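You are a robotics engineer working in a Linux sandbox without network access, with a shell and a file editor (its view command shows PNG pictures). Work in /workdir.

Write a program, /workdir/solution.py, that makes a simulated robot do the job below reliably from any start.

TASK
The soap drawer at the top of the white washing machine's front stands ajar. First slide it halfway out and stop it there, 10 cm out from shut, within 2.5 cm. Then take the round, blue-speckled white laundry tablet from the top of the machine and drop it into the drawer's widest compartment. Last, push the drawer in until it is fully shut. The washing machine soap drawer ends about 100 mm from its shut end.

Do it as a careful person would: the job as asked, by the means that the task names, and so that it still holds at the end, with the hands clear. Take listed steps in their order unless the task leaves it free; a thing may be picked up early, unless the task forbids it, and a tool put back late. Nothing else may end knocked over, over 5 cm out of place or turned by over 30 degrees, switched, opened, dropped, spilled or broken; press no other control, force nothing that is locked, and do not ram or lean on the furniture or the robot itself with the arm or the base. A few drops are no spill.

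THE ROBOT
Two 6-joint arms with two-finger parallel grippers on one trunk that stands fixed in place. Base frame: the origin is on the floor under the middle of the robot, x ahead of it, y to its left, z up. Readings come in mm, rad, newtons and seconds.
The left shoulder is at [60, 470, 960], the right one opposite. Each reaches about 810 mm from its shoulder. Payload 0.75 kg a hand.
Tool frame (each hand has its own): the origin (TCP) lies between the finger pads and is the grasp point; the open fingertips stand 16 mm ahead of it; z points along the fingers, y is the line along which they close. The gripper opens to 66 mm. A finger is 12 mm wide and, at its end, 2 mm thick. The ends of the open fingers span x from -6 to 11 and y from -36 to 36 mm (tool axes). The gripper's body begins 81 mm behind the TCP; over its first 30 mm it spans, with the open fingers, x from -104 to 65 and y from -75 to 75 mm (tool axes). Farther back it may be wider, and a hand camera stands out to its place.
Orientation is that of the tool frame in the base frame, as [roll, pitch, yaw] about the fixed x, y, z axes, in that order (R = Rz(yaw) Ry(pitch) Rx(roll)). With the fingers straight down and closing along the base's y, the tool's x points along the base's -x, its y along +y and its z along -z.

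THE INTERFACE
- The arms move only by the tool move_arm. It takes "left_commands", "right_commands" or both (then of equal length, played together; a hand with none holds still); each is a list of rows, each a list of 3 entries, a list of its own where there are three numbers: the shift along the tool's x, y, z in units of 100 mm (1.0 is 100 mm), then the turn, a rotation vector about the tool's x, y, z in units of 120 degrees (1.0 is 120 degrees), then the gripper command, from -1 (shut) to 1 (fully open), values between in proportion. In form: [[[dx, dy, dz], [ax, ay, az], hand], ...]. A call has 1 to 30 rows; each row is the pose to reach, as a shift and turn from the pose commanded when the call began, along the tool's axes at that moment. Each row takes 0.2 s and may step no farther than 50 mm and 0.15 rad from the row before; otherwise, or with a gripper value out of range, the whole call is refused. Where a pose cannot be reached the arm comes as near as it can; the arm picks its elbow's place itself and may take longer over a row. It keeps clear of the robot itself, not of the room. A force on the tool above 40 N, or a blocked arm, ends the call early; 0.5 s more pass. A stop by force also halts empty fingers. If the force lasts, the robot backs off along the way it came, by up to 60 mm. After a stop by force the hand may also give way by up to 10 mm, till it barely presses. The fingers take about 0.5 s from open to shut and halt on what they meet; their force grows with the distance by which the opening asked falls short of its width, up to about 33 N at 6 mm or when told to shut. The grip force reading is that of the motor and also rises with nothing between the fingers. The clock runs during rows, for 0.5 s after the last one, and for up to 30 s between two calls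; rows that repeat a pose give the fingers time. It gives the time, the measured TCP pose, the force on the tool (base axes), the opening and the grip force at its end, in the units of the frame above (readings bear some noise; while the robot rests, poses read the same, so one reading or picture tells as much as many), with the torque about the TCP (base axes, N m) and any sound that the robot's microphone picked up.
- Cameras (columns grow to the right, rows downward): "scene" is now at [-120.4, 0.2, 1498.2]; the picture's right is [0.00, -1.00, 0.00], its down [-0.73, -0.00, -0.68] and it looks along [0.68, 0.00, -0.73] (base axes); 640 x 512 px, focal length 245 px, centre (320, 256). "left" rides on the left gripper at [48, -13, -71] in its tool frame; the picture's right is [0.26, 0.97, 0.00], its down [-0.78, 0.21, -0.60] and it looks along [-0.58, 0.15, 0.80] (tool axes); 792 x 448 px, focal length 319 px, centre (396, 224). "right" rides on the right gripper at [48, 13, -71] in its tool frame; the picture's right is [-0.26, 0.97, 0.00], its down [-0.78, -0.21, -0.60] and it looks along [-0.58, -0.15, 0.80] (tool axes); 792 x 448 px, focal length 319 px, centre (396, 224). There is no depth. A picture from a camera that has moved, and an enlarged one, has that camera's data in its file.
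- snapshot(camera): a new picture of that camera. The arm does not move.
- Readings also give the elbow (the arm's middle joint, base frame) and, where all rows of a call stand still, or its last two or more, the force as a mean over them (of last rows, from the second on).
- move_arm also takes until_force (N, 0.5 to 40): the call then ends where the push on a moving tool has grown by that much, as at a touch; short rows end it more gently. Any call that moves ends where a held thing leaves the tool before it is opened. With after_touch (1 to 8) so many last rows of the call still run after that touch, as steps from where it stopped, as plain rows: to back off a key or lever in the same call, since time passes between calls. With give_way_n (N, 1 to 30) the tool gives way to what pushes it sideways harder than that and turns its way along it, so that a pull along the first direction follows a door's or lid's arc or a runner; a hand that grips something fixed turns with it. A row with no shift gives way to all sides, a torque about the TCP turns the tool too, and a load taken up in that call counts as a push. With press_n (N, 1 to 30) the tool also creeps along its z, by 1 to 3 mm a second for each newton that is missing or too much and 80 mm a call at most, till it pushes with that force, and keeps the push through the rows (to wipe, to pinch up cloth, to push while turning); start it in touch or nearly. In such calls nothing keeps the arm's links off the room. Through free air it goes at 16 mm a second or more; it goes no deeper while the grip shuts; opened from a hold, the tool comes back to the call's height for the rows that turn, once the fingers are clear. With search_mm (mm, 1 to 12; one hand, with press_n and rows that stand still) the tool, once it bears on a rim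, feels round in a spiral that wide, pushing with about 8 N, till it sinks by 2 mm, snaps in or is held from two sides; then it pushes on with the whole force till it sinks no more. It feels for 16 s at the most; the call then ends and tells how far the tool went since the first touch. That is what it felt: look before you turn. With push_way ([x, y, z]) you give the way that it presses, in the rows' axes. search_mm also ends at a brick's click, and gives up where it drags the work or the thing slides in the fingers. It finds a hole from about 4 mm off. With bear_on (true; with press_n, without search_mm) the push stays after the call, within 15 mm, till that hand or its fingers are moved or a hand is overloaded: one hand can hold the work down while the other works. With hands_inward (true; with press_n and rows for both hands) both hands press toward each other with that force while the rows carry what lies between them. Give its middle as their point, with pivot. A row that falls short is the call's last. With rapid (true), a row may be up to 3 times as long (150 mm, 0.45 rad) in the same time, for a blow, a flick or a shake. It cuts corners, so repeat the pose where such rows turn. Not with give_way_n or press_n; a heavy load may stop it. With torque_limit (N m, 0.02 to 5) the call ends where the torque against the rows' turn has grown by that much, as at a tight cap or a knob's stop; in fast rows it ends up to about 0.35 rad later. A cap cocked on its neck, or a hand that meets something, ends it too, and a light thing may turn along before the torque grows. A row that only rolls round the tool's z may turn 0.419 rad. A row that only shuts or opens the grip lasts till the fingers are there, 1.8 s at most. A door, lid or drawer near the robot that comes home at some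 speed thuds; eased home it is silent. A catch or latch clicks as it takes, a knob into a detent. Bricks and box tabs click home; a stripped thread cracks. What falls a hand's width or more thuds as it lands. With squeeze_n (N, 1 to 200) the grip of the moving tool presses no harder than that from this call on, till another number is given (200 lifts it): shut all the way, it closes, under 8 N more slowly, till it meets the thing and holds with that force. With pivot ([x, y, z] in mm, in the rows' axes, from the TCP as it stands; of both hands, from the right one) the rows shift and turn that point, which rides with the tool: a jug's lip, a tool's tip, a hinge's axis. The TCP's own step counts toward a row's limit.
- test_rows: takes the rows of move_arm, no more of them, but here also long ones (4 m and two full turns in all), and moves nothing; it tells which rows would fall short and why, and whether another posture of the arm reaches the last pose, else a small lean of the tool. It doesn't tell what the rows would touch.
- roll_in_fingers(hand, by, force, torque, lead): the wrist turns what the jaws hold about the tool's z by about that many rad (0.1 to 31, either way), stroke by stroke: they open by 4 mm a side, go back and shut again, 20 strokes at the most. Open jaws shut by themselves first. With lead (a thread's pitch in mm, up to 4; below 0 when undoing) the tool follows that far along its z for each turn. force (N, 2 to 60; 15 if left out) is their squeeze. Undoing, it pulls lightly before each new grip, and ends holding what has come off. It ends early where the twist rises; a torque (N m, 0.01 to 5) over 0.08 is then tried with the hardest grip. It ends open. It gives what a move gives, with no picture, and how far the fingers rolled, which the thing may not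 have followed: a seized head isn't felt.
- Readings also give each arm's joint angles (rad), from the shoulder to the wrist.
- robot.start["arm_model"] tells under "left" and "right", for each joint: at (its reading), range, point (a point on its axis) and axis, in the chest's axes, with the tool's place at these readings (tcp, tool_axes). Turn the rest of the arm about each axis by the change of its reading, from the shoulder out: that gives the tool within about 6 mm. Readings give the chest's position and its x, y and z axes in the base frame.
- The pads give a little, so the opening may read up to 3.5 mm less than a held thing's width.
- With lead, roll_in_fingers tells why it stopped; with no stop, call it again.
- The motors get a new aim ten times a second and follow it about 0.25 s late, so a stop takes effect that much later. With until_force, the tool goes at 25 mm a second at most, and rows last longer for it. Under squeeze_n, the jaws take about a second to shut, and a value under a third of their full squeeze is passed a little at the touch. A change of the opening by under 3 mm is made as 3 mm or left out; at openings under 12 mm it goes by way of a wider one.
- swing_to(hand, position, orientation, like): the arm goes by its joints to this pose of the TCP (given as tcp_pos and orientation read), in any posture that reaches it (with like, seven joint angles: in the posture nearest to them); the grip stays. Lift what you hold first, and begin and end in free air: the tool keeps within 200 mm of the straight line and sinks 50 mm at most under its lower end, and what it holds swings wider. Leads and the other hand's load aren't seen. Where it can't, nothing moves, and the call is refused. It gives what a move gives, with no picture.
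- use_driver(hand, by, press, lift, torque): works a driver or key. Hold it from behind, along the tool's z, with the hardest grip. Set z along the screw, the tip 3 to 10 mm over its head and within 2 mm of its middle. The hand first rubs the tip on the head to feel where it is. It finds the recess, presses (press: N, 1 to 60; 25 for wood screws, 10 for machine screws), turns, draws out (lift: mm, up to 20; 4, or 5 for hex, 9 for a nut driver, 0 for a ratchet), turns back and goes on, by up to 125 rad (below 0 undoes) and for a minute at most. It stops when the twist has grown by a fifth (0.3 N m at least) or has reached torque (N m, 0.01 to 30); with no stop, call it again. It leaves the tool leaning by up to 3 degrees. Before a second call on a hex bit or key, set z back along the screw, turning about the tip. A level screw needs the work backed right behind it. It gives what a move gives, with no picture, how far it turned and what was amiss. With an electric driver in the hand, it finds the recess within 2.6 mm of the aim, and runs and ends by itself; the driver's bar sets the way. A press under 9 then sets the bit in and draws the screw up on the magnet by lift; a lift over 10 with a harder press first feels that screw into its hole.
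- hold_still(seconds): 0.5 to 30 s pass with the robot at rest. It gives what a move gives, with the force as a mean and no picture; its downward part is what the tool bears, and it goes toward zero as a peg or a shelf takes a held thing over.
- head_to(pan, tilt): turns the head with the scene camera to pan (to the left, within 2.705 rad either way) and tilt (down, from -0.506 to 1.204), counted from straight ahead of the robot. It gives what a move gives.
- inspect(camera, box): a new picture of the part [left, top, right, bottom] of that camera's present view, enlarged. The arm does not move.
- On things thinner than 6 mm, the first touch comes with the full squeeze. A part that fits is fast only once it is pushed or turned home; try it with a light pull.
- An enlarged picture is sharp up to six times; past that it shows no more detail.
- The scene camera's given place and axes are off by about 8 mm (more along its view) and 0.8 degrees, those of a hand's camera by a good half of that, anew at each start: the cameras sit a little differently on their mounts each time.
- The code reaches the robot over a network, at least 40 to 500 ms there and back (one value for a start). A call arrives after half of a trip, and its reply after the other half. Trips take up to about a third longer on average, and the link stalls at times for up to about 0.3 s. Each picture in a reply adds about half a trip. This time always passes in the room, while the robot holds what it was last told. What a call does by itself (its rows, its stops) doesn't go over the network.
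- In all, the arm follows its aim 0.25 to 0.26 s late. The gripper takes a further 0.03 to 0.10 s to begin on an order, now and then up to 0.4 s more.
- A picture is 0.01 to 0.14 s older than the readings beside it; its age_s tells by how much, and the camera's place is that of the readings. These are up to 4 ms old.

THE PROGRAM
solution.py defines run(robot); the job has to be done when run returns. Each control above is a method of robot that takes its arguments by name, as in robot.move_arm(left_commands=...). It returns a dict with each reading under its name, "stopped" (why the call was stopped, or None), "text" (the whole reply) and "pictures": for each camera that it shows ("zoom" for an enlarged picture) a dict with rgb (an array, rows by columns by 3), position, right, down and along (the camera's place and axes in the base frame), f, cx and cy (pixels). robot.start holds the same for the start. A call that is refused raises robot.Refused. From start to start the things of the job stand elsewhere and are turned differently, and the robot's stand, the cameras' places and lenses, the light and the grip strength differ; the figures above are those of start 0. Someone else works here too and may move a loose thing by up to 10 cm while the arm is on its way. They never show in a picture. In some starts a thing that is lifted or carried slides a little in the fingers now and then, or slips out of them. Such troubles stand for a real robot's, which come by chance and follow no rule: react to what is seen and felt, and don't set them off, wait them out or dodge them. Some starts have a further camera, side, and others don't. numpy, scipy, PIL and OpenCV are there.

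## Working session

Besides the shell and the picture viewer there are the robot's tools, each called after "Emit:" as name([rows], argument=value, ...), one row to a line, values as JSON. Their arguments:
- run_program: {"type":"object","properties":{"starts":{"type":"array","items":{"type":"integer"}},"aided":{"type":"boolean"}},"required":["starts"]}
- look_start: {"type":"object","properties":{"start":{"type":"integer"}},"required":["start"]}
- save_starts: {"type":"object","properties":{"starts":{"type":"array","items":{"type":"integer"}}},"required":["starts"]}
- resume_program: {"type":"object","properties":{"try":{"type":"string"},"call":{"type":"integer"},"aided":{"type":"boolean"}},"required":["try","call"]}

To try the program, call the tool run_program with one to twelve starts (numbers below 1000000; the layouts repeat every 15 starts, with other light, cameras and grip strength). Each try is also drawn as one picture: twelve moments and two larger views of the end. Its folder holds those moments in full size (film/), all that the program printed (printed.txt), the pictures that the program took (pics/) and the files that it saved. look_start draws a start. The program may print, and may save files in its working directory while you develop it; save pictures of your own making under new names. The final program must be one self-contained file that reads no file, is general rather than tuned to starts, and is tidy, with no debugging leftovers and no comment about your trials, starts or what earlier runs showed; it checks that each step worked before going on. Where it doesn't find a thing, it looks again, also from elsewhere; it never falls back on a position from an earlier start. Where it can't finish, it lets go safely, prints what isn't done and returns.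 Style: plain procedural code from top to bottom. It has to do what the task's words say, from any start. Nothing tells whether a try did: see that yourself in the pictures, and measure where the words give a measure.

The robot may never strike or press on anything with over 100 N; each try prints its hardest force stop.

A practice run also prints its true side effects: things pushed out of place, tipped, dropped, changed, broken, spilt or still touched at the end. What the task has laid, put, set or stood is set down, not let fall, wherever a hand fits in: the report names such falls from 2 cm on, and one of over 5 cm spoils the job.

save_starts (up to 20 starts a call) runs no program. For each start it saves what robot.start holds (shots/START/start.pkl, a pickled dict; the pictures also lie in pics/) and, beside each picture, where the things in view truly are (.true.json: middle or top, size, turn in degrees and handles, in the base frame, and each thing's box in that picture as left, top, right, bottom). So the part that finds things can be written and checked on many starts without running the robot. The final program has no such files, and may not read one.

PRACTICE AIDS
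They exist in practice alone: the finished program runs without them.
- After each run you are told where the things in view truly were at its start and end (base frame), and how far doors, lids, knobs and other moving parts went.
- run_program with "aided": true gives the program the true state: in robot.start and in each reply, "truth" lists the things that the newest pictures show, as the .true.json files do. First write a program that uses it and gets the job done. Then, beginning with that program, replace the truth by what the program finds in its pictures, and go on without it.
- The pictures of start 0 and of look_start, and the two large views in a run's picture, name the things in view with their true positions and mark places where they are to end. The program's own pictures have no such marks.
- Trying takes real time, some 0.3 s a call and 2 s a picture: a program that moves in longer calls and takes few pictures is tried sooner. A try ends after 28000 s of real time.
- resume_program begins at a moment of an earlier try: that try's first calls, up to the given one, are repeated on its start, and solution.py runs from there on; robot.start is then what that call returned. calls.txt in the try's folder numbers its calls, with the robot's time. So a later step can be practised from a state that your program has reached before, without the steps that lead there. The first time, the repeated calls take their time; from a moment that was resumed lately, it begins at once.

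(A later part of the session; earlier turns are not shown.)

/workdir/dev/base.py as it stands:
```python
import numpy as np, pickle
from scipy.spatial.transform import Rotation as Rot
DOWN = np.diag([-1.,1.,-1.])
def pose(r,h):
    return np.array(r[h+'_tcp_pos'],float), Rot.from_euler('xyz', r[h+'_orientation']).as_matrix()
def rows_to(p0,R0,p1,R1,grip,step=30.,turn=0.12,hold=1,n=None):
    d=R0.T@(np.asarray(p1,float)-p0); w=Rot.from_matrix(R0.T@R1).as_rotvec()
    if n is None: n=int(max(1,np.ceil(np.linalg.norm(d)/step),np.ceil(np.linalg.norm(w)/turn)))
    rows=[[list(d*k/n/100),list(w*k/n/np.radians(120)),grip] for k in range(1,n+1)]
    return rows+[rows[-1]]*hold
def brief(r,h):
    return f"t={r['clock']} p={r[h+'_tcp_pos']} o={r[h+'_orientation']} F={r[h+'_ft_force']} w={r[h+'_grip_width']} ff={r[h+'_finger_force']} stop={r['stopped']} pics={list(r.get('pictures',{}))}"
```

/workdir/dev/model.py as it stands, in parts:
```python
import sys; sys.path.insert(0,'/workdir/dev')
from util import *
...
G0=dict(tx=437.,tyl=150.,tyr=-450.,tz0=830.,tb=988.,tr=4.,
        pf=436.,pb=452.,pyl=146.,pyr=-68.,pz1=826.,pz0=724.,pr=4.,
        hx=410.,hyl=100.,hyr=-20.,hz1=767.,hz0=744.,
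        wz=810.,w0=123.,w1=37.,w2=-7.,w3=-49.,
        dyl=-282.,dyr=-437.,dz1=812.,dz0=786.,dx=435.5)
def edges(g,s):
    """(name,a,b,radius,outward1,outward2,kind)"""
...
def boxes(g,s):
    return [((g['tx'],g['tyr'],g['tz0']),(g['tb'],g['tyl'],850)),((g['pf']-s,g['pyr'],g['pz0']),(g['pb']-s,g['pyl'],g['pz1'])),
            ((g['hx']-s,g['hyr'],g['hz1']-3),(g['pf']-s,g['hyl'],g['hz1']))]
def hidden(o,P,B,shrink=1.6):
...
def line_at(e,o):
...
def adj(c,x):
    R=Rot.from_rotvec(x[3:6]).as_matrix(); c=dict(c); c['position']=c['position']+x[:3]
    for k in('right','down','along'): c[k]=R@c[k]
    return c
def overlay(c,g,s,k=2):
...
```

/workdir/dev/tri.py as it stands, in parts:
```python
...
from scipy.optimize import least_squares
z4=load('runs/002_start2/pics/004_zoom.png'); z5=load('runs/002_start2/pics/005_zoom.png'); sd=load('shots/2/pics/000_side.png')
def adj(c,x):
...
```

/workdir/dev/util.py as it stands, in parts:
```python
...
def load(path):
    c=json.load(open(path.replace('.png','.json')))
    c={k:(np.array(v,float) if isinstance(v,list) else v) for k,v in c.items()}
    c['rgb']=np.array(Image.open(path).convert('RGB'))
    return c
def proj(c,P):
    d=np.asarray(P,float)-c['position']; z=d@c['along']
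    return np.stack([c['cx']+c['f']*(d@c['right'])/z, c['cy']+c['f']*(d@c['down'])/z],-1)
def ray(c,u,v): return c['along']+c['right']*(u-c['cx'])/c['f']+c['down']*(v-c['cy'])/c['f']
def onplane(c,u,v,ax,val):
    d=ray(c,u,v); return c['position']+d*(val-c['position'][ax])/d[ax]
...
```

View /workdir/pics/c1.png

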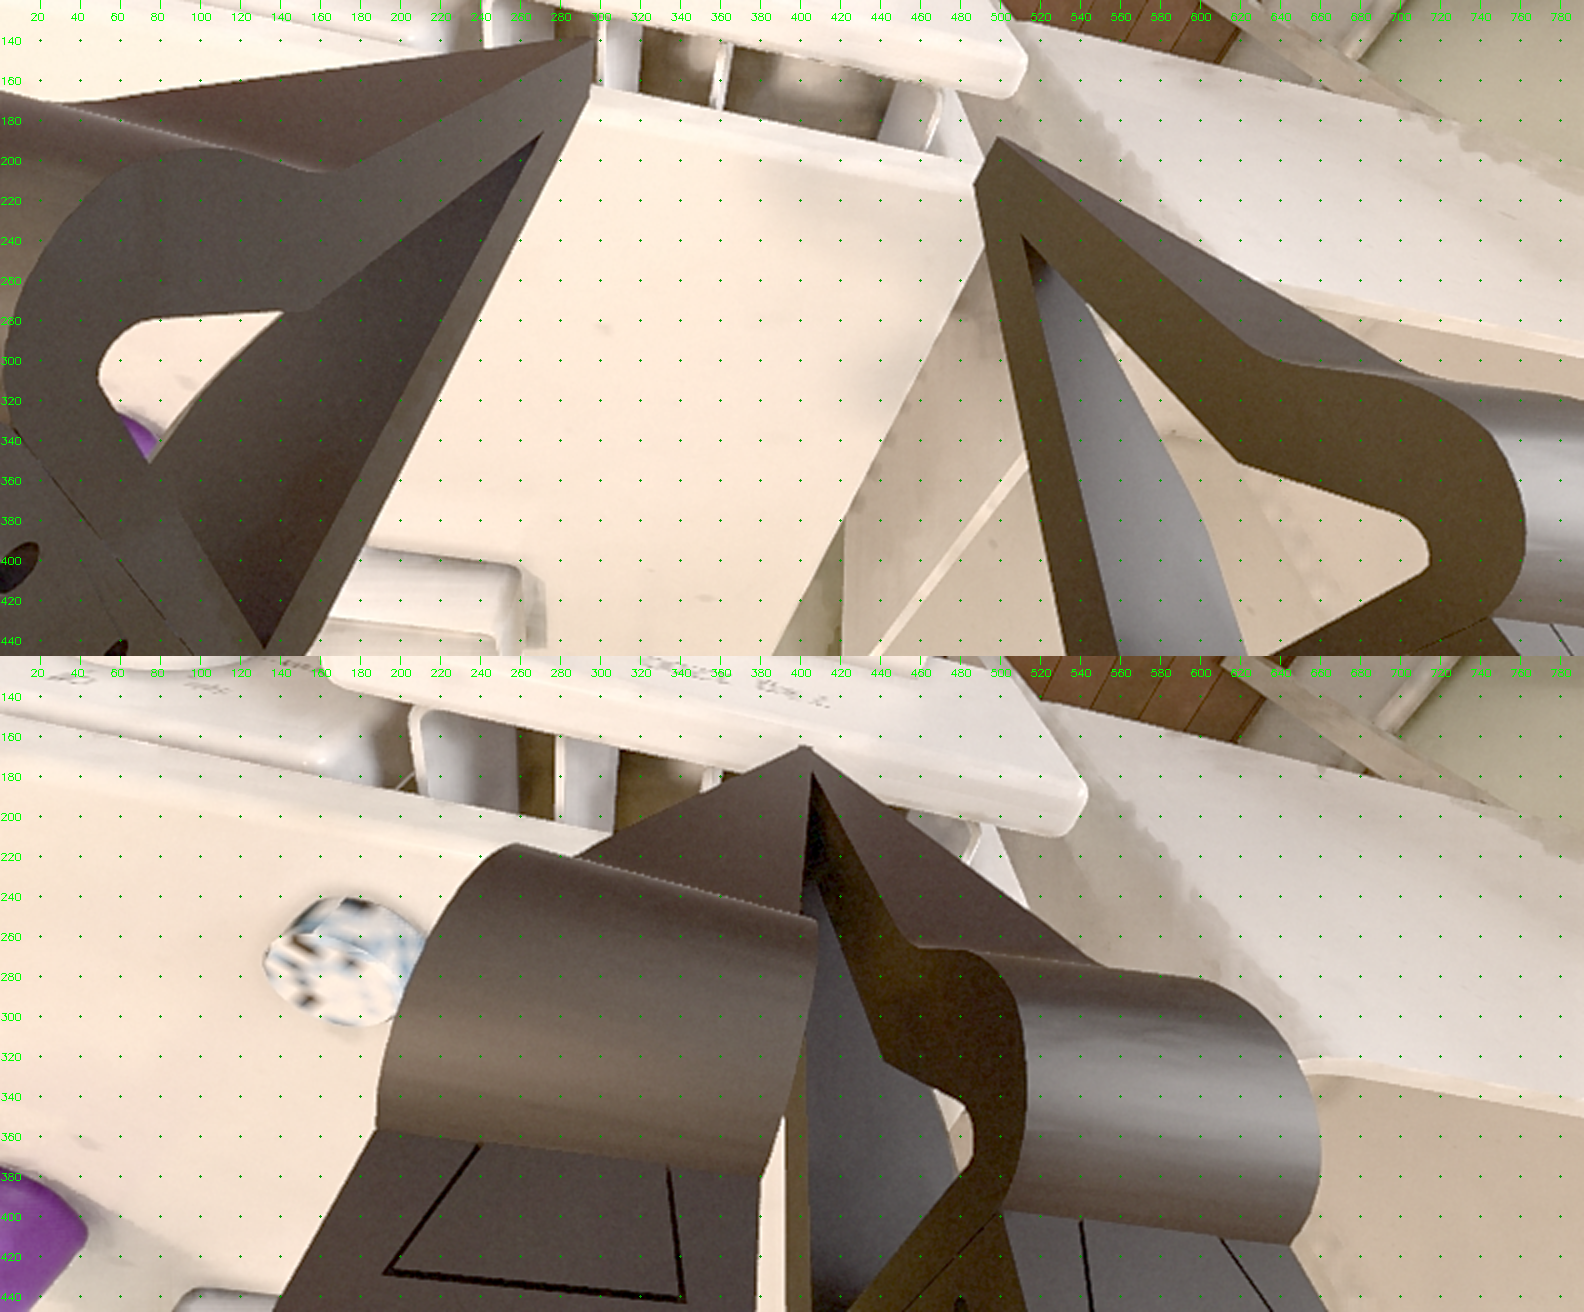

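```bash
cd /workdir; python3 -c "
import sys,pickle; sys.path.insert(0,'dev')
from util import *
log=pickle.load(open('runs/003_start2/log.pkl','rb'))
r,a,b=log[0]; c=a['pictures']['left']
R=Rot.from_euler('xyz',r['left_orientation']).as_matrix(); p=np.array(r['left_tcp_pos'])
t=dict(c); t['position']=R.T@(c['position']-p)
for k in('right','down','along'): t[k]=R.T@c[k]; print(k,t[k].round(4))
print(t['position'])
def tri(o,cl,sg=1):
    d1,d2=ray(t,*o),ray(t,*cl); o1=t['position']-[0,33*sg,0]; o2=t['position']
    A=np.c_[d1,-d2]; s=np.linalg.lstsq(A,o2-o1,rcond=None)[0]
    return ((o1+s[0]*d1+o2+s[1]*d2)/2).round(1), np.linalg.norm(o1+s[0]*d1-o2-s[1]*d2).round(1)
for n,o,cl in (('tip',(499,189),(405,165)),('knee',(636,298),(459,265)),('hole',(619,351),(442,322)),('bend',(747,429),(503,397)),('oknee',(712,308),(552,275))):
    print(n,tri(o,cl))
print('tipL',tri((294,138),(401,165),-1))
print('on plane')
for u,v in ((499,189),(487,212),(533,448),(511,238),(636,298),(700,309),(763,384),(747,429)): print((u,v),onplane(t,u,v,1,33).round(1))
for u,v in ((296,138),(295,166),(155,448),(271,186),(165,206),(100,194),(2,310)): print((u,v),onplane(t,u,v,1,-33).round(1))
print(a['truth'])
"

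```

```text
right [ 0.2565  0.9665 -0.0012]
down [-0.7754  0.205  -0.5974]
along [-0.5771  0.1542  0.802 ]
[ 47.19514866 -12.31947127 -71.53222051]
tip (array([ 3.4,  2.4, 21.8]), np.float64(0.4))
knee (array([ 15.6,   6.5, -34.7]), np.float64(0.3))
hole (array([  7.4,   5.9, -39.9]), np.float64(0.1))
bend (array([ 15.9,   7.9, -55.1]), np.float64(0.0))
oknee (array([ 16.3,  23. , -33.8]), np.float64(0.1))
tipL (array([ 4.4,  0.8, 19.6]), np.float64(0.3))
on plane
(499, 189) [ 5.4 33.  17. ]
(487, 212) [-3.8 33.  17. ]
(533, 448) [-17.1  33.  -47.2]
(511, 238) [ 1.2 33.  -2.8]
(636, 298) [ 19.7  33.  -39.2]
(700, 309) [ 25.6  33.  -45.8]
(763, 384) [ 25.   33.  -54.9]
(747, 429) [ 20.5  33.  -57.5]
(296, 138) [  1.7 -33.   26.2]
(295, 166) [ -9.5 -33.   28.2]
(155, 448) [-15.8 -33.  -53.2]
(271, 186) [ -1.5 -33.    1.1]
(165, 206) [ 20.5 -33.  -40.5]
(100, 194) [ 27.  -33.  -48.2]
(2, 310) [ 24. -33. -58.]
[{'name': 'washing machine soap drawer', 'centre': [477.0, 36.0, 770.0], 'handles': [[372.0, 40.0, 751.0]], 'moves': 'slides', 'axis': [-1.0, 0.0, 0.0], 'now': 40.0, 'shut_open': [0.0, 200.0]}, {'name': 'laundry tablet', 'centre': [480.0, -51.0, 859.0], 'size': [36.0, 36.0, 18.0], 'yaw': 52.0, 'tilt': 0, 'foot_top_z': [850.0, 868.0]}, {'name': 'washing machine soap drawer inside', 'top': [500.0, 80.0, 741.0], 'size': [80.0, 150.0], 'yaw': -90.0}, {'name': 'washing machine program dial', 'centre': [426.0, -145.0, 776.0], 'handles': [[424.0, -145.0, 776.0]], 'moves': 'turns', 'axis': [1.0, 0.0, 0.0], 'pivot': [436.0, -145.0, 776.0], 'now': 0.0, 'shut_open': [0.0, 315.0]}, {'name': 'washing machine start button', 'centre': [434.0, -405.0, 760.0], 'handles': [[432.0, -405.0, 760.0]], 'moves': 'slides', 'axis': [1.0, 0.0, 0.0], 'now': -0.0, 'shut_open': [0.0, 2.0]}, {'name':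 'washing machine power button', 'centre': [434.0, -300.0, 760.0], 'handles': [[432.0, -300.0, 760.0]], 'moves': 'slides', 'axis': [1.0, 0.0, 0.0], 'now': -0.0, 'shut_open': [0.0, 2.0]}, {'name': 'tumble dryer water tank', 'centre': [488.0, -602.0, 768.0], 'handles': [[392.0, -600.0, 751.0]], 'moves': 'slides', 'axis': [-1.0, 0.0, 0.0], 'now': 0.0, 'shut_open': [0.0, 200.0]}, {'name': 'lid', 'centre': [690.0, -290.0, 1116.0], 'size': [58.0, 58.0, 40.0], 'yaw': -90.0, 'tilt': 0, 'foot_top_z': [1096.0, 1136.0]}, {'name': 'laundry detergent', 'centre': [690.0, -290.0, 991.0], 'size': [165.0, 92.0, 283.0], 'yaw': -90.0, 'tilt': 0, 'foot_top_z': [850.0, 1133.0], 'handles': [[690.0, -357.0, 1013.0]]}]
```

```bash
cd /workdir; cat > dev/ba.py <<'EOF'
import sys,glob,pickle; sys.path.insert(0,'/workdir/dev')
from model import *
def prep(c,hand):
    g=c['rgb'].astype(np.float32).mean(2); c['g']=cv2.GaussianBlur(g,(0,0),0.8)
    m=np.zeros(g.shape,np.uint8)
    if hand is not None:
        for poly in hand: cv2.fillPoly(m,[np.array(poly,np.int32)],1)
        m=cv2.dilate(m,np.ones((9,9)))
    c['mask']=m; return c
def meas(c,g,s,W,step=4):
    out=[]
    for i,e in enumerate(edges(g,s)):
        L=line_at(e,c['position'])
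        if L is None: continue
        n=max(3,int(np.linalg.norm(L[1]-L[0])/step)); P=np.linspace(L[0],L[1],n)
        P=P[~hidden(c['position'],P,boxes(g,s))&((P-c['position'])@c['along']>30)]
        if len(P)<2: continue
        uv=proj(c,P); t=uv[-1]-uv[0]
        if np.linalg.norm(t)<4: continue
        t/=np.linalg.norm(t); nn=np.array([-t[1],t[0]])
        h,w=c['g'].shape; ok=(uv[:,0]>3)&(uv[:,0]<w-4)&(uv[:,1]>3)&(uv[:,1]<h-4); uv=uv[ok]
        uv=uv[c['mask'][uv[:,1].astype(int),uv[:,0].astype(int)]==0]
        if len(uv)>25: uv=uv[np.linspace(0,len(uv)-1,25).astype(int)]
        if len(uv)<2: continue
        ks=np.arange(-W-3,W+3.01,.5); prof=0
        for a in(-2,-1,0,1,2):
            q=uv[:,None]+ks[None,:,None]*nn+a*t-0.5; prof=prof+map_coordinates(c['g'],[q[...,1],q[...,0]],order=1,mode='nearest')/5
        if e[6]=='ridge': r=prof[:,6:-6]-np.maximum(prof[:,:-12],prof[:,12:])*.5-np.minimum(prof[:,:-12],prof[:,12:])*.5
        else: r=np.abs(prof[:,8:-4]-prof[:,4:-8])
        k=ks[6:-6]; j=(r*np.exp(-.5*(k/W)**2)).argmax(1); v=r[np.arange(len(j)),j]
        for p,jj,vv in zip(uv,j,v):
            if vv>7 and 0<jj<len(k)-1: out.append((i,p+k[jj]*nn,min(vv/30,1)))
    return out
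def resid(c,g,s,M):
    E=edges(g,s); r=[]; cache={}
    for i,p,w in M:
        if i not in cache:
            e=E[i]; n,a,b,rr,n1,n2,kind=e
            m=np.cross(b-a,(a+b)/2-c['position']); m/=np.linalg.norm(m)
            if m@(n1+n2)<0: m=-m
            a=a+m*rr;b=b+m*rr; m=np.cross(b-a,a-c['position'])
            l=np.array([m@c['right'],m@c['down'],m@c['along']]); cache[i]=l/np.hypot(l[0],l[1])
        l=cache[i]; r.append(w*(l[0]*(p[0]-c['cx'])+l[1]*(p[1]-c['cy'])+l[2]*c['f']))
    return np.array(r)
def fit(c,g,s,x,Ws=(10,6,4,3)):
    for W in Ws:
        M=meas(adj(c,x),g,s,W)
        x=least_squares(lambda x:np.r_[resid(adj(c,x),g,s,M),x[:3]/10,x[3:]/.06],x,loss='soft_l1',f_scale=W/4,x_scale=[1,1,1,.005,.005,.005],max_nfev=8).x
    return x
def pnp(c,corr):
    return least_squares(lambda x:np.r_[np.ravel([proj(adj(c,x),p)-uv for p,uv in corr]),x[:3]/6,x[3:]/.03],np.zeros(6)).x
F66=[[(0,165),(40,172),(294,137),(297,165),(155,448),(0,448)],[(499,188),(712,307),(792,320),(792,448),(533,448),(486,212)]]
F0=[[(402,164),(552,274),(600,280),(660,350),(665,448),(135,448),(188,356),(225,240),(258,213),(288,219)]]
F40=[[(0,185),(50,173),(130,188),(336,149),(340,165),(215,448),(0,448)],[(463,178),(660,296),(740,305),(792,360),(792,448),(475,448),(452,200)]]
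d='runs/003_start2/pics/'
HL,HR,HLr,HRr=(370,100,767),(370,-20,767),(396,100,767),(396,-20,767)
V=[(d+'005_left.png',F66,[(HL,(456,72)),(HR,(303,37)),(HLr,(450,108)),(HRr,(304,76)),((438,149,849),(487,215))]),
(d+'009_left.png',F0,[(HL,(470,86)),(HR,(285,44)),(HLr,(462,129)),(HRr,(285,89))]),
(d+'012_left.png',F40,[(HL,(393,161)),((398,145,825),(338,250)),((420,37,810),(290,35))]),
(d+'017_left.png',F40,[(HR,(367,187)),(HL,(398,4)),((398,-67,825),(388,288))]),
(d+'020_left.png',F66,[(HL,(473,106)),(HR,(266,57)),(HLr,(462,138)),(HRr,(272,97)),((438,149,849),(498,287)),((986,149,850),(382,362))]),
(d+'024_left.png',F66,[(HL,(489,143)),(HR,(324,109)),(HLr,(484,175)),(HRr,(320,143))]),
(d+'027_left.png',F66,[(HLr,(332,173)),((398,145,825),(382,182)),((438,149,849),(460,262)),((412,37,810),(295,301)),((412,-7,810),(262,332))]),
('runs/002_start2/pics/004_zoom.png',None,np.array([-.1,-3.4,-1.8,.005,0,-.006])),
('runs/002_start2/pics/005_zoom.png',None,np.array([-.1,-3.4,-1.8,.005,0,-.006])),
('shots/2/pics/000_side.png',None,np.array([-.86,7.3,6.9,.007,.004,-.011]))]
C=[prep(load(f),m) for f,m,_ in V]; g=dict(G0); g.update(dyl=-273,dyr=-428,dz1=813,dz0=785)
X=[pnp(c,v[2]) if isinstance(v[2],list) else v[2] for c,v in zip(C,V)]
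X=[fit(c,g,40,x,(8,6,4)) for c,x in zip(C,X)]
keys=[k for k in g if k not in('pf','dx')]
known=[(7,(480,-51,868),(267,349)),(7,(432,-300,760),(485,441)),(7,(432,-405,760),(577,441)),(9,(480,-51,868),(300.5,333)),(9,(432,-300,760),(456,378)),(9,(432,-405,760),(502,361))]
for W in (6,4,3,2.5):
    Ms=[meas(adj(c,x),g,40,W) for c,x in zip(C,X)]
    g0=np.array([g[k] for k in keys])
    def un(v):
        gg=dict(g); gg.update(zip(keys,v[:len(keys)])); xs=v[len(keys):].reshape(-1,6).copy(); xs[8]=xs[7]; return gg,xs
    def res(v):
        gg,xs=un(v); r=[resid(adj(c,x),gg,40,M) for c,x,M in zip(C,xs,Ms)]
        r+=[(v[:len(keys)]-g0)/3,np.ravel(xs/[10,10,10,.06,.06,.06]),np.ravel([proj(adj(C[i],xs[i]),p)-uv for i,p,uv in known]),[(gg['hyl']+gg['hyr']-80)*2,(gg['tyl']-gg['tyr']-600)]]
        return np.concatenate(r)
    v=np.r_[g0,np.ravel(X)]
    o=least_squares(res,v,loss='soft_l1',f_scale=.6,x_scale=np.r_[np.ones(len(keys)),np.tile([1,1,1,.005,.005,.005],len(X))],max_nfev=10)
    g,X=un(o.x); print(W,np.median(np.abs(o.fun)),{k:round(float(v),1) for k,v in g.items()})
log=pickle.load(open('runs/003_start2/log.pkl','rb'))
for i,(c,x) in enumerate(zip(C,X)):
    s=''
    if i<7:
        p=np.array(log[i][0]['left_tcp_pos']); q=c['position']+x[:3]+Rot.from_rotvec(x[3:]).apply(p-c['position']); s=(q-p).round(1)
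    print(x[:3].round(1),np.degrees(x[3:]).round(2),'tcp err',s)
pickle.dump(g,open('dev/g.pkl','wb'))
ims=[overlay(adj(c,x),g,40,1) for c,x in zip(C,X)]
pad=lambda z:cv2.copyMakeBorder(z[-448:],0,0,0,792-z.shape[1],0)
ims=[pad(z) for z in ims]
cv2.imwrite('pics/m1.png',np.vstack([np.hstack(ims[i:i+2]) for i in range(0,10,2)]))
EOF
time python3 dev/ba.py
```

```text
6 0.4373453773003644 {'tx': 438.0, 'tyl': 149.6, 'tyr': -449.8, 'tz0': 828.3, 'tb': 987.5, 'tr': 3.8, 'pf': 436.0, 'pb': 453.0, 'pyl': 144.9, 'pyr': -66.6, 'pz1': 825.3, 'pz0': 726.5, 'pr': 1.8, 'hx': 410.0, 'hyl': 100.1, 'hyr': -20.4, 'hz1': 765.4, 'hz0': 743.0, 'wz': 813.7, 'w0': 123.0, 'w1': 37.2, 'w2': -6.5, 'w3': -49.1, 'dyl': -275.5, 'dyr': -425.3, 'dz1': 812.2, 'dz0': 781.8, 'dx': 435.5}
4 0.29592581941285623 {'tx': 437.5, 'tyl': 150.0, 'tyr': -449.6, 'tz0': 828.0, 'tb': 989.1, 'tr': 5.2, 'pf': 436.0, 'pb': 454.4, 'pyl': 145.3, 'pyr': -66.7, 'pz1': 824.6, 'pz0': 726.3, 'pr': 3.2, 'hx': 410.0, 'hyl': 100.1, 'hyr': -20.1, 'hz1': 765.6, 'hz0': 743.1, 'wz': 814.4, 'w0': 122.9, 'w1': 37.5, 'w2': -6.3, 'w3': -49.1, 'dyl': -275.5, 'dyr': -423.9, 'dz1': 811.7, 'dz0': 781.4, 'dx': 435.5}
3 0.2385174849560201 {'tx': 437.7, 'tyl': 150.0, 'tyr': -449.6, 'tz0': 828.4, 'tb': 989.9, 'tr': 5.0, 'pf': 436.0, 'pb': 454.7, 'pyl': 145.5, 'pyr': -66.8, 'pz1': 824.7, 'pz0': 726.2, 'pr': 3.5, 'hx': 410.1, 'hyl': 100.1, 'hyr': -20.1, 'hz1': 766.0, 'hz0': 743.4, 'wz': 814.8, 'w0': 123.0, 'w1': 37.5, 'w2': -6.3, 'w3': -49.1, 'dyl': -275.7, 'dyr': -424.1, 'dz1': 811.8, 'dz0': 781.5, 'dx': 435.5}
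2.5 0.16441960102864916 {'tx': 437.9, 'tyl': 150.0, 'tyr': -449.6, 'tz0': 828.6, 'tb': 990.2, 'tr': 4.3, 'pf': 436.0, 'pb': 454.9, 'pyl': 145.6, 'pyr': -66.9, 'pz1': 824.8, 'pz0': 725.8, 'pr': 3.8, 'hx': 410.1, 'hyl': 100.2, 'hyr': -20.1, 'hz1': 766.2, 'hz0': 743.4, 'wz': 814.9, 'w0': 123.0, 'w1': 37.5, 'w2': -6.5, 'w3': -49.2, 'dyl': -276.0, 'dyr': -424.4, 'dz1': 811.8, 'dz0': 781.6, 'dx': 435.5}
[-16.8  14.4   2.8] [-3.69 -2.04 -3.69] tcp err [-13.8   6.6   4. ]
[-9.2  4.6  4.7] [-2.2  -0.4  -2.77] tcp err [-8.2 -0.4  4.6]
[-4.6 10.2 -5.6] [-2.23  0.34 -3.08] tcp err [-2.6  8.1 -7.4]
[-3.8  4.   4.1] [-1.37 -0.49 -2.29] tcp err [-5.2  1.9  5.4]
[-10.   -2.5   3.3] [ 0.36  0.44 -1.77] tcp err [-10.   -4.4   2.8]
[-2.9  1.8 10.8] [-3.3  -0.63 -2.38] tcp err [-1.5 -4.1 10.4]
[-5.4  2.5  5.8] [-0.75 -0.13 -1.9 ] tcp err [-6.4  0.4  6.4]
[-2.6  1.1 -2. ] [-0.06 -0.09 -0.31] tcp err 
[-2.6  1.1 -2. ] [-0.06 -0.09 -0.31] tcp err 
[-4.9  2.9  5.4] [ 0.21  0.25 -0.19] tcp err 
real	0m18.430s
user	0m20.395s
sys	0m0.116s
```

View /workdir/pics/m1.png

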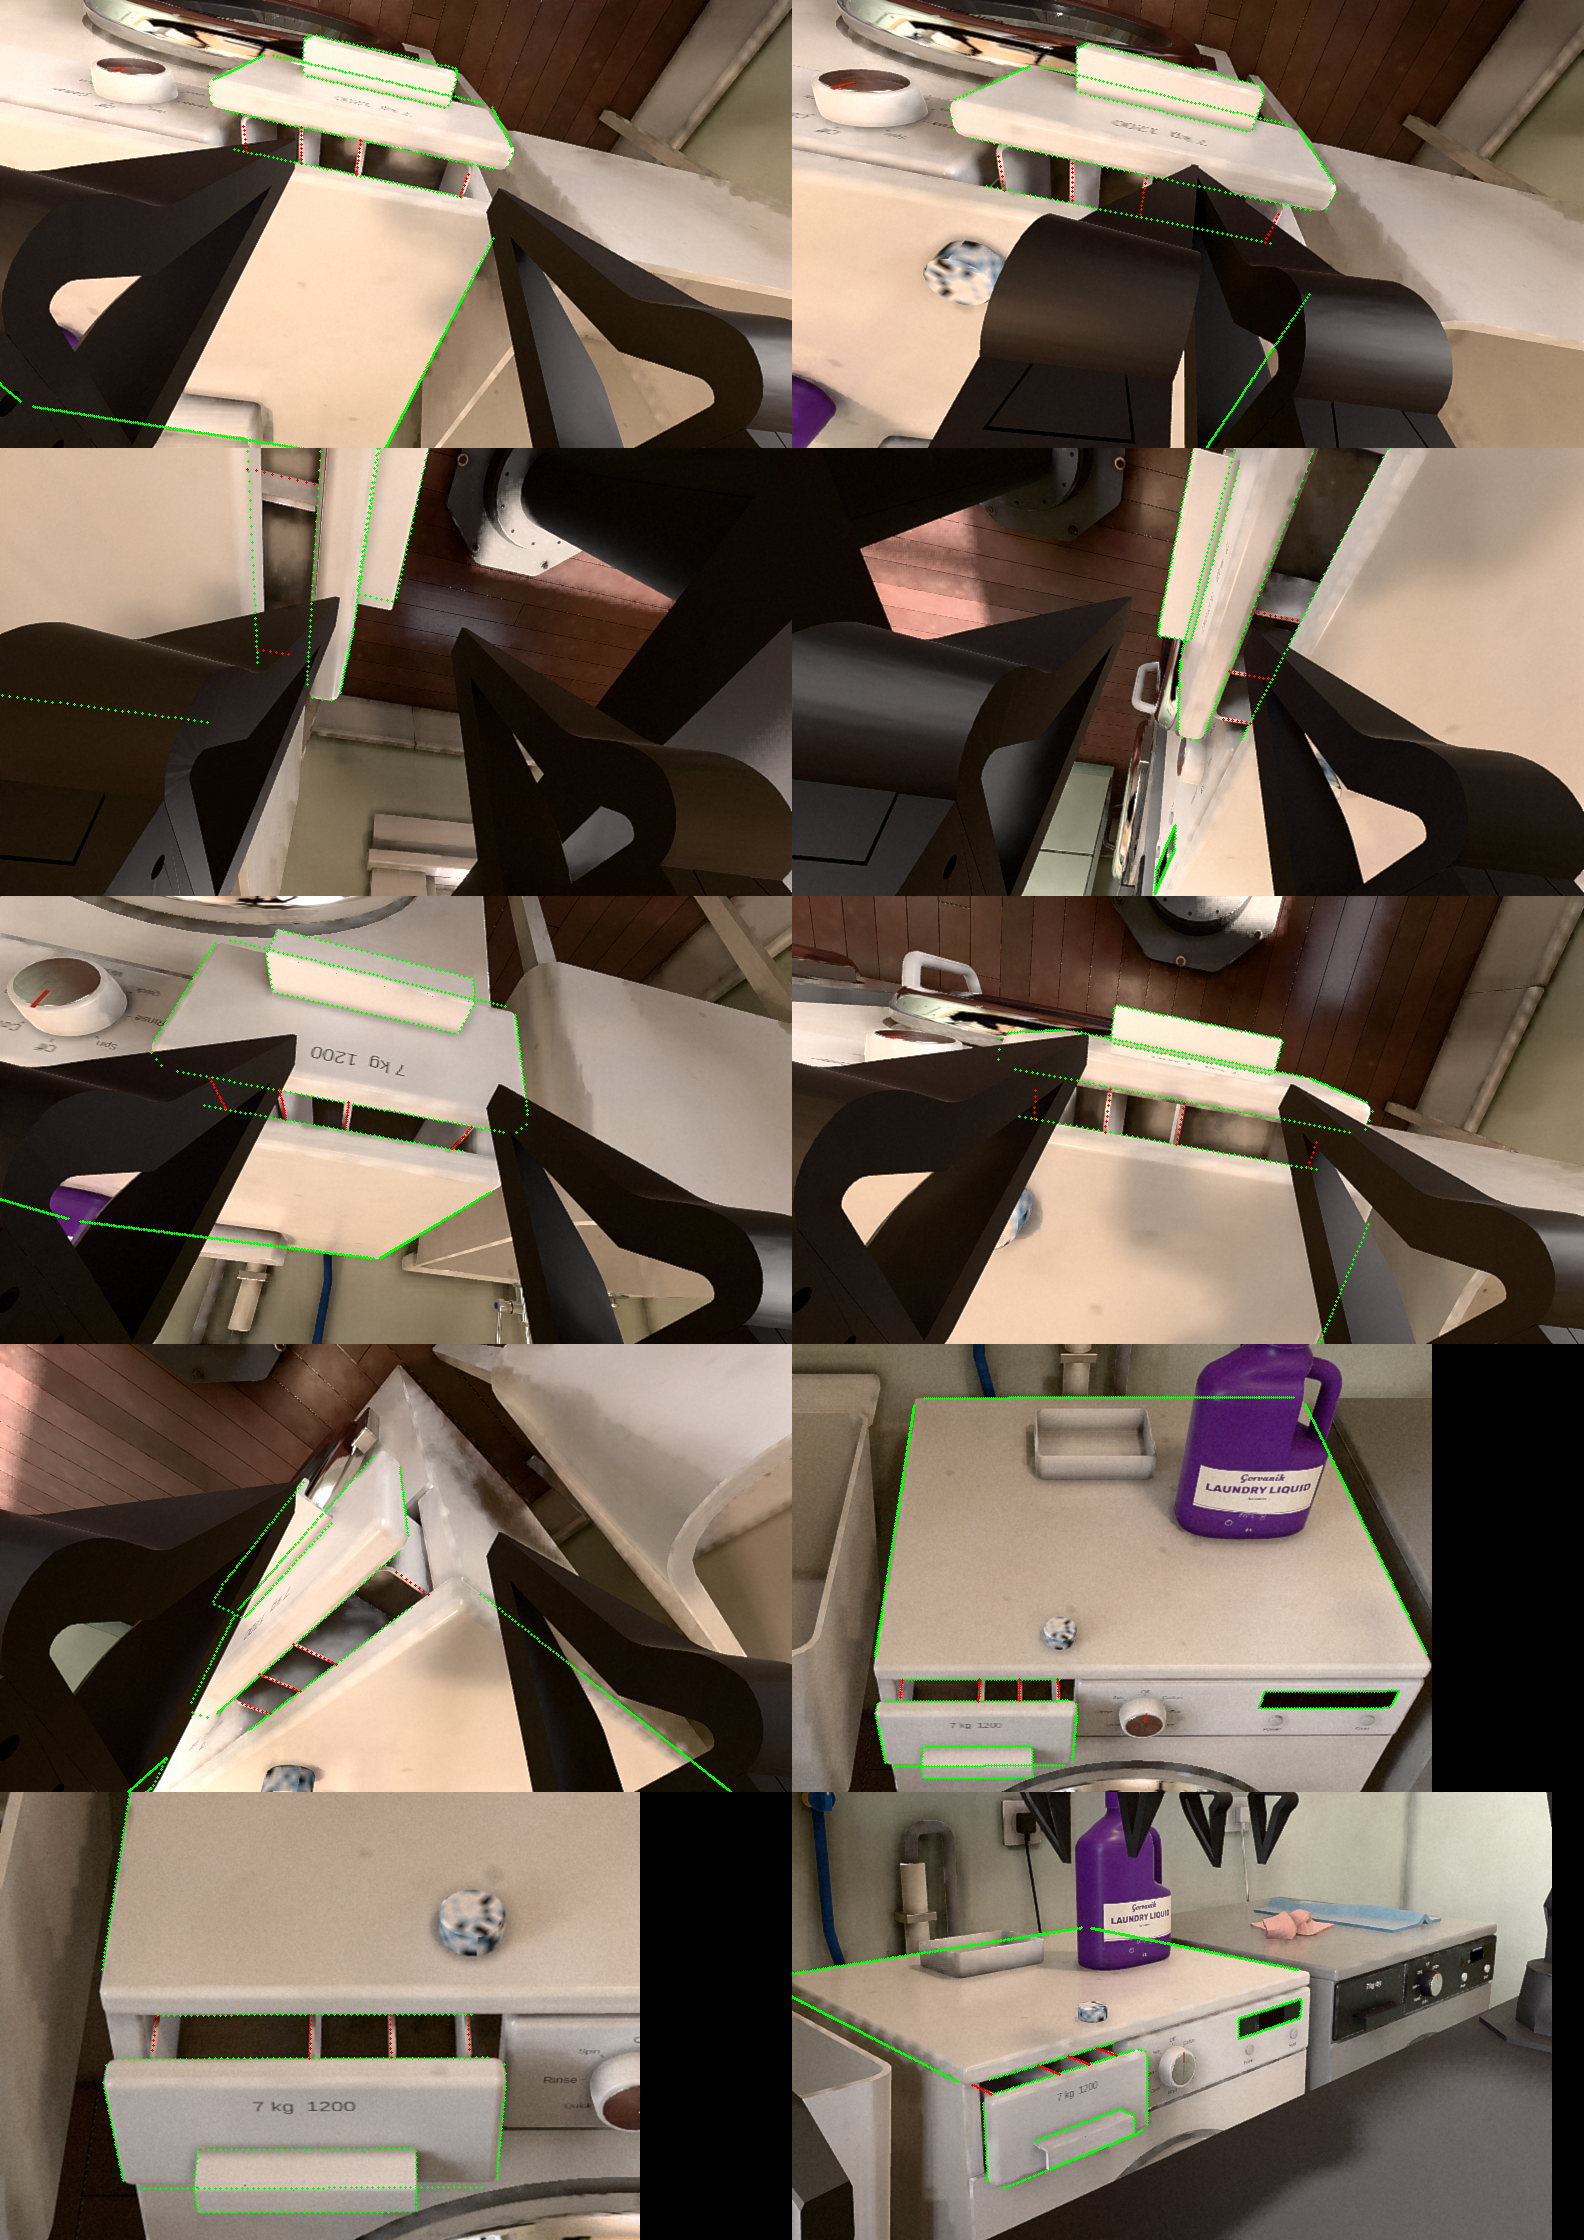

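```bash
cd /workdir; cat dev/base.py > solution.py; cat >> solution.py <<'EOF'
def Rz(a): return Rot.from_euler('z',a,degrees=True).as_matrix()
def Ry(a): return Rot.from_euler('y',a,degrees=True).as_matrix()
def run(robot):
    r=robot.start
    log=[]
    pl,Rl=pose(r,'left'); pr,Rr=pose(r,'right')
    r=robot.move_arm(left_commands=rows_to(pl,Rl,[300,400,1100],DOWN,1,n=12),right_commands=rows_to(pr,Rr,[300,-450,1100],DOWN,1,n=12))
    cp,cR=np.array([300,400,1100.]),DOWN
    def go(tgt,R=DOWN,g=1,**kw):
        nonlocal cp,cR
        r=robot.move_arm(left_commands=rows_to(cp,cR,tgt,R,g,hold=kw.pop('hold',0),step=kw.pop('step',30)),**kw); cp,cR=np.array(tgt,float),R
        log.append((cp,r))
        p,Rm=pose(r,'left')
        print(cp,(p-cp).round(1),np.degrees(Rot.from_matrix(Rm@R.T).as_rotvec()).round(1),r['left_ft_force'],r['stopped'])
        return r
    go([410,80,930]); go([410,80,900])
    for ax in (2,0,1):
        for d in [4]*6+[-4]*6:
            t=cp.copy(); t[ax]+=d; go(t)
    r=robot.hold_still(seconds=3); print(brief(r,'left'))
    go([480,110,900],g=-1,hold=3)
    for k in range(16): go(cp+[0,0,-4],g=-1)
    go([480,110,900],g=-1)
    r=go([480,110,840],g=-1,until_force=6,step=5); print(r['text'])
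    r=robot.hold_still(seconds=1); print(brief(r,'left'))
    r=go(cp+[0,0,40],g=-1)
    print(robot.test_rows(left_commands=[[[-3,0,0],[0,0,0],1]]))
    pickle.dump(log,open('log.pkl','wb'))
EOF
```

```text
(no output)
```

Emit:
run_program(starts=[2])

```text
start 2: the program ran to its end; ended at 66 s after 62 calls; force stops 0; side effects: none; picture: runs/004_start2/film.png
truly, at the start (base frame, mm): washing machine soap drawer middle [477.0, 36.0, 770.0], slid to 40.0 (shut 0.0, open 200.0); laundry tablet middle [480.0, -51.0, 859.0], turned 52.0 degrees; washing machine soap drawer inside top [500.0, 80.0, 741.0], turned -90.0 degrees; washing machine program dial middle [426.0, -145.0, 776.0], turned to 0.0 degrees (shut 0.0, open 315.0); washing machine power button middle [434.0, -300.0, 760.0], slid to -0.0 (shut 0.0, open 2.0)
truly, at the end (base frame, mm): washing machine soap drawer middle [477.0, 36.0, 770.0], slid to 40.0 (shut 0.0, open 200.0); laundry tablet middle [480.0, -51.0, 859.0], turned 52.0 degrees; washing machine soap drawer inside top [500.0, 80.0, 741.0], turned -90.0 degrees; washing machine program dial middle [426.0, -145.0, 776.0], turned to 0.0 degrees (shut 0.0, open 315.0); washing machine start button middle [434.0, -405.0, 760.0], slid to -0.0 (shut 0.0, open 2.0); washing machine power button middle [434.0, -300.0, 760.0], slid to -0.0 (shut 0.0, open 2.0); tumble dryer water tank middle [488.0, -602.0, 768.0], slid to 0.0 (shut 0.0, open 200.0); laundry tablet tub middle [830.0, -112.0, 870.0], turned 90.0 degrees; lid middle [690.0, -290.0, 1116.0], turned -90.0 degrees; laundry detergent middle [690.0, -290.0, 991.0], turned -90.0 degrees
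truly, parts that move: washing machine soap drawer slides from 0 (shut) to 200 (open) mm: 40 at the start, 40 to 40 on the way, 40 at the end; washing machine program dial turns from 0 (shut) to 315 (open) degrees: 0 at the start, 0 to 0 on the way, 0 at the end; washing machine power button slides from 0 (shut) to 2 (open) mm: -0 at the start, -0 to -0 on the way, -0 at the end; washing machine start button slides from 0 (shut) to 2 (open) mm: -0 at the start, -0 to -0 on the way, -0 at the end; tumble dryer water tank slides from 0 (shut) to 200 (open) mm: 0 at the start, 0 to 0 on the way, 0 at the end
.9] [-0.7 -0.2  0.1] [5.4, -4.7, 6.7] None
[480. 110. 868.] [ 1.4 -3.   7.6] [-0.7 -0.2  0.1] [5.9, -4.9, 6.0] None
[480. 110. 864.] [ 1.6 -2.8  7.5] [-0.7 -0.2  0.1] [6.1, -5.0, 5.9] None
[480. 110. 860.] [ 1.6 -2.7  7.5] [-0.7 -0.2  0.1] [6.2, -4.0, 6.7] None
[480. 110. 856.] [ 1.9 -2.9  9.7] [-0.7 -0.3  0.1] [9.4, -8.6, 13.4] None
[480. 110. 852.] [ 2.  -2.9 13.6] [-0.8 -0.3  0.1] [13.9, -11.7, 17.2] None
[480. 110. 848.] [ 2.  -2.9 17.6] [-0.9 -0.5  0.1] [11.5, -9.2, 21.0] None
[480. 110. 844.] [ 2.  -2.9 21.6] [-1.1 -0.6  0.1] [8.1, -6.1, 24.2] None
[480. 110. 840.] [ 2.  -2.9 25.6] [-1.2 -0.7  0.1] [5.9, -4.1, 27.0] None
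[480. 110. 836.] [ 1.9 -2.7 29.6] [-1.5 -1.1 -0. ] [5.9, -3.6, 29.7] None
[480. 110. 900.] [ -2.3   0.6 -12. ] [0.4 1.2 0. ] [-12.0, 10.7, -5.8] None
[480. 110. 840.] [-0.5 -1.1 47.2] [-0.1  0.6  0. ] [13.5, -11.8, 1.4] stopped in row 3 (left hand): the force on the tool changed by as much as was asked; the commanded pose now lies on the row's line, as far along as the tool got
clock: 62.8
left_tcp_pos: [479.5, 108.9, 887.2]
left_orientation: [-3.14, -0.01, -3.141]
left_ft_force: [13.5, -11.8, 1.4]
left_ft_torque: [-0.07, -0.06, -0.01]
left_grip_width: 0.0
left_finger_force: 25.6
left_joint angles: [0.707, 0.805, 0.0, 0.894, 0.009, 1.45, 0.705]
left_elbow: [256.0, 303.0, 1124.9]
right_tcp_pos: [301.3, -450.5, 1097.3]
right_orientation: [3.124, -0.006, 3.14]
right_ft_force: [3.7, 0.6, 4.2]
right_ft_torque: [-0.06, 0.32, -0.02]
right_grip_width: 66.1
right_finger_force: 0.0
right_joint angles: [0.066, -0.375, 0.0, 1.826, 0.017, 1.696, 0.07]
right_elbow: [5.1, -473.9, 1261.0]
left joints allow a turn about the tool's z of: [3.665, -2.269]
chest position: [0.0, -0.2, 960.0]
chest axes: [[1.0, 0.0, 0.0], [0.0, 1.0, 0.0], [0.0, 0.0, 1.0]]
head pan, tilt: [0.22, 0.688]
stopped in row 3 (left hand): the force on the tool changed by as much as was asked; the commanded pose now lies on the row's line, as far along as the tool got
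t=64.5 p=[479.3, 109.0, 887.1] o=[-3.14, -0.012, -3.141] F=[5.5, -3.4, -1.2] w=0.0 ff=25.5 stop=None pics=[]
[480. 110. 880.] [-1.5 -0.4 36.8] [ 0.7  1.6 -0.1] [-8.9, 8.5, -8.6] None
{'stopped': None, 'text': 'left hand would fall short: row 1 (row 1: the arm is stretched; short by 267.0 mm and 0.0 rad; no clear posture reaches the last pose from here)', 'left hand would fall short': 'row 1 (row 1: the arm is stretched; short by 267.0 mm and 0.0 rad; no clear posture reaches the last pose from here)', 'pictures': {}}
```

```bash
cd /workdir; cat $(ls -d runs/* | tail -1)/printed.txt | cut -c1-400
```

```text
[410.  80. 930.] [-0.7 -0.2  2.9] [-0.3  0.2  0. ] [-16.8, 20.1, -4.7] None
[410.  80. 900.] [ 1.8 -3.2  9.6] [-0.7 -0.2  0.1] [4.8, -3.4, 5.9] None
[410.  80. 904.] [ 1.8 -3.2  4.7] [-0.7 -0.2  0. ] [4.4, -5.0, 5.0] None
[410.  80. 908.] [ 1.1 -2.4  0.4] [-0.4  0.  -0. ] [-1.6, 2.5, 0.8] None
[410.  80. 912.] [-0.7 -0.7 -3.6] [ 0.1  0.5 -0. ] [-11.9, 12.6, -5.2] None
[410.  80. 916.] [-1.3  0.2 -6.7] [0.4 0.7 0. ] [-11.1, 13.4, -6.6] None
[410.  80. 920.] [-1.8  0.8 -9.3] [0.6 0.9 0. ] [-9.2, 11.1, -7.2] None
[410.  80. 924.] [ -1.6   0.6 -10.5] [0.6 1.  0. ] [-9.0, 11.2, -7.1] None
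[410.  80. 920.] [-1.2  0.1 -6. ] [0.5 0.9 0. ] [-2.0, 1.6, -0.7] None
[410.  80. 916.] [ 0.2 -1.3 -2. ] [ 0.1  0.5 -0. ] [7.3, -7.5, 2.4] None
[410.  80. 912.] [ 0.9 -2.2  0.6] [-0.2  0.2 -0. ] [8.7, -9.7, 5.6] None
[410.  80. 908.] [ 0.6 -1.8  1.5] [-0.2  0.2 -0. ] [7.6, -9.0, 6.0] None
[410.  80. 904.] [ 0.3 -1.3  1.9] [-0.2  0.2 -0. ] [8.0, -8.2, 6.1] None
[410.  80. 900.] [ 0.5 -1.8  5.3] [-0.4 -0.   0. ] [4.3, -5.4, 5.7] None
[414.  80. 900.] [-2.7 -1.1  3.1] [-0.2  0.1  0.1] [-13.7, 13.6, -1.1] None
[418.  80. 900.] [-2.6 -0.9  2.3] [-0.3  0.1  0.1] [-17.6, 18.5, -3.7] None
[422.  80. 900.] [-3.2 -0.7  1.3] [-0.3  0.1  0. ] [-17.8, 19.3, -3.7] None
[426.  80. 900.] [-3.  -1.   1.7] [-0.3  0.1  0. ] [-19.1, 19.0, -4.5] None
[430.  80. 900.] [-3.  -1.1  1.7] [-0.3  0.1  0. ] [-19.0, 20.2, -3.7] None
[434.  80. 900.] [-2.9 -1.2  2. ] [-0.3  0.1  0.1] [-20.2, 19.9, -4.3] None
[430.  80. 900.] [ 0.9 -0.7  0.9] [-0.2  0.2  0.1] [8.4, -8.8, 5.5] None
[426.  80. 900.] [ 0.6  0.2 -5.4] [ 0.3  0.7 -0. ] [14.7, -14.3, 3.5] None
[422.  80. 900.] [  1.1   0.6 -10.6] [0.7 1.  0. ] [17.6, -17.7, 1.9] None
[418.  80. 900.] [  0.6   1.9 -15. ] [ 1.1  1.4 -0. ] [20.3, -20.6, -0.1] None
[414.  80. 900.] [  0.3   0.7 -15.1] [ 1.2  1.4 -0. ] [19.8, -21.3, 0.3] None
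[410.  80. 900.] [  0.9   1.1 -15. ] [ 1.1  1.4 -0. ] [19.6, -20.9, 0.2] None
[410.  84. 900.] [ -0.9  -1.4 -14.5] [ 1.1  1.3 -0. ] [17.7, -20.7, -0.2] None
[410.  88. 900.] [ -1.3  -1.5 -14.1] [1.1 1.4 0.1] [18.1, -21.1, 0.8] None
[410.  92. 900.] [ -1.8  -1.7 -13.9] [ 1.1  1.4 -0. ] [17.9, -20.8, -0.3] None
[410.  96. 900.] [ -2.1  -2.3 -13.6] [ 1.1  1.4 -0. ] [18.2, -21.1, -1.6] None
[410. 100. 900.] [ -2.3  -2.3 -14.6] [ 1.1  1.4 -0. ] [18.3, -20.2, 0.4] None
[410. 104. 900.] [ -2.2  -2.1 -13.7] [1.  1.3 0.1] [17.0, -18.4, 0.2] None
[410. 100. 900.] [ -2.2   1.9 -13.5] [1.  1.3 0.1] [-5.7, 5.5, -6.8] None
[410.  96. 900.] [-1.4  0.8 -8.6] [0.5 0.8 0. ] [-9.5, 11.8, -5.6] None
[410.  92. 900.] [-0.6  0.2 -2.3] [-0.   0.3  0. ] [-12.8, 15.6, -4.8] None
[410.  88. 900.] [-0.8  0.5  1.9] [-0.3  0.1  0. ] [-16.3, 18.9, -5.0] None
[410.  84. 900.] [-0.6  1.3  1.8] [-0.3  0.1  0. ] [-16.0, 19.0, -3.7] None
[410.  80. 900.] [0.  1.  1.6] [-0.3  0.1  0. ] [-16.6, 19.0, -3.2] None
t=43.5 p=[410.3, 80.1, 901.9] o=[-3.135, 0.0, -3.141] F=[-12.2, 13.6, -1.5] w=66.1 ff=0.0 stop=None pics=[]
[480. 110. 900.] [-1.5 -1.8  2.3] [-0.3  0.2 -0. ] [-18.4, 14.7, -2.0] None
[480. 110. 896.] [-0.4 -2.3  5.5] [-0.5  0.  -0. ] [-3.3, 2.1, 2.7] None
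[480. 110. 892.] [ 0.4 -2.4  7.4] [-0.7 -0.2 -0. ] [5.4, -5.7, 6.9] None
[480. 110. 888.] [ 0.9 -2.3  6.8] [-0.7 -0.2 -0. ] [2.5, -3.2, 5.7] None
[480. 110. 884.] [ 1.2 -2.4  7. ] [-0.7 -0.2 -0. ] [5.9, -4.9, 7.0] None
[480. 110. 880.] [ 1.1 -2.6  6.2] [-0.6 -0.2 -0. ] [4.8, -5.5, 6.1] None
[480. 110. 876.] [ 0.5 -2.   6.7] [-0.6 -0.1  0.1] [7.0, -5.9, 5.5] None
[480. 110. 872.] [ 1.3 -2.6  6.9] [-0.7 -0.2  0.1] [5.4, -4.7, 6.7] None
[480. 110. 868.] [ 1.4 -3.   7.6] [-0.7 -0.2  0.1] [5.9, -4.9, 6.0] None
[480. 110. 864.] [ 1.6 -2.8  7.5] [-0.7 -0.2  0.1] [6.1, -5.0, 5.9] None
[480. 110. 860.] [ 1.6 -2.7  7.5] [-0.7 -0.2  0.1] [6.2, -4.0, 6.7] None
[480. 110. 856.] [ 1.9 -2.9  9.7] [-0.7 -0.3  0.1] [9.4, -8.6, 13.4] None
[480. 110. 852.] [ 2.  -2.9 13.6] [-0.8 -0.3  0.1] [13.9, -11.7, 17.2] None
[480. 110. 848.] [ 2.  -2.9 17.6] [-0.9 -0.5  0.1] [11.5, -9.2, 21.0] None
[480. 110. 844.] [ 2.  -2.9 21.6] [-1.1 -0.6  0.1] [8.1, -6.1, 24.2] None
[480. 110. 840.] [ 2.  -2.9 25.6] [-1.2 -0.7  0.1] [5.9, -4.1, 27.0] None
[480. 110. 836.] [ 1.9 -2.7 29.6] [-1.5 -1.1 -0. ] [5.9, -3.6, 29.7] None
[480. 110. 900.] [ -2.3   0.6 -12. ] [0.4 1.2 0. ] [-12.0, 10.7, -5.8] None
[480. 110. 840.] [-0.5 -1.1 47.2] [-0.1  0.6  0. ] [13.5, -11.8, 1.4] stopped in row 3 (left hand): the force on the tool changed by as much as was asked; the commanded pose now lies on the row's line, as far along as the tool got
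clock: 62.8
left_tcp_pos: [479.5, 108.9, 887.2]
left_orientation: [-3.14, -0.01, -3.141]
left_ft_force: [13.5, -11.8, 1.4]
left_ft_torque: [-0.07, -0.06, -0.01]
left_grip_width: 0.0
left_finger_force: 25.6
left_joint angles: [0.707, 0.805, 0.0, 0.894, 0.009, 1.45, 0.705]
left_elbow: [256.0, 303.0, 1124.9]
right_tcp_pos: [301.3, -450.5, 1097.3]
right_orientation: [3.124, -0.006, 3.14]
right_ft_force: [3.7, 0.6, 4.2]
right_ft_torque: [-0.06, 0.32, -0.02]
right_grip_width: 66.1
right_finger_force: 0.0
right_joint angles: [0.066, -0.375, 0.0, 1.826, 0.017, 1.696, 0.07]
right_elbow: [5.1, -473.9, 1261.0]
left joints allow a turn about the tool's z of: [3.665, -2.269]
chest position: [0.0, -0.2, 960.0]
chest axes: [[1.0, 0.0, 0.0], [0.0, 1.0, 0.0], [0.0, 0.0, 1.0]]
head pan, tilt: [0.22, 0.688]
stopped in row 3 (left hand): the force on the tool changed by as much as was asked; the commanded pose now lies on the row's line, as far along as the tool got
t=64.5 p=[479.3, 109.0, 887.1] o=[-3.14, -0.012, -3.141] F=[5.5, -3.4, -1.2] w=0.0 ff=25.5 stop=None pics=[]
[480. 110. 880.] [-1.5 -0.4 36.8] [ 0.7  1.6 -0.1] [-8.9, 8.5, -8.6] None
{'stopped': None, 'text': 'left hand would fall short: row 1 (row 1: the arm is stretched; short by 267.0 mm and 0.0 rad; no clear posture reaches the last pose from here)', 'left hand would fall short': 'row 1 (row 1: the arm is stretched; short by 267.0 mm and 0.0 rad; no clear posture reaches the last pose from here)', 'pictures': {}}
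```

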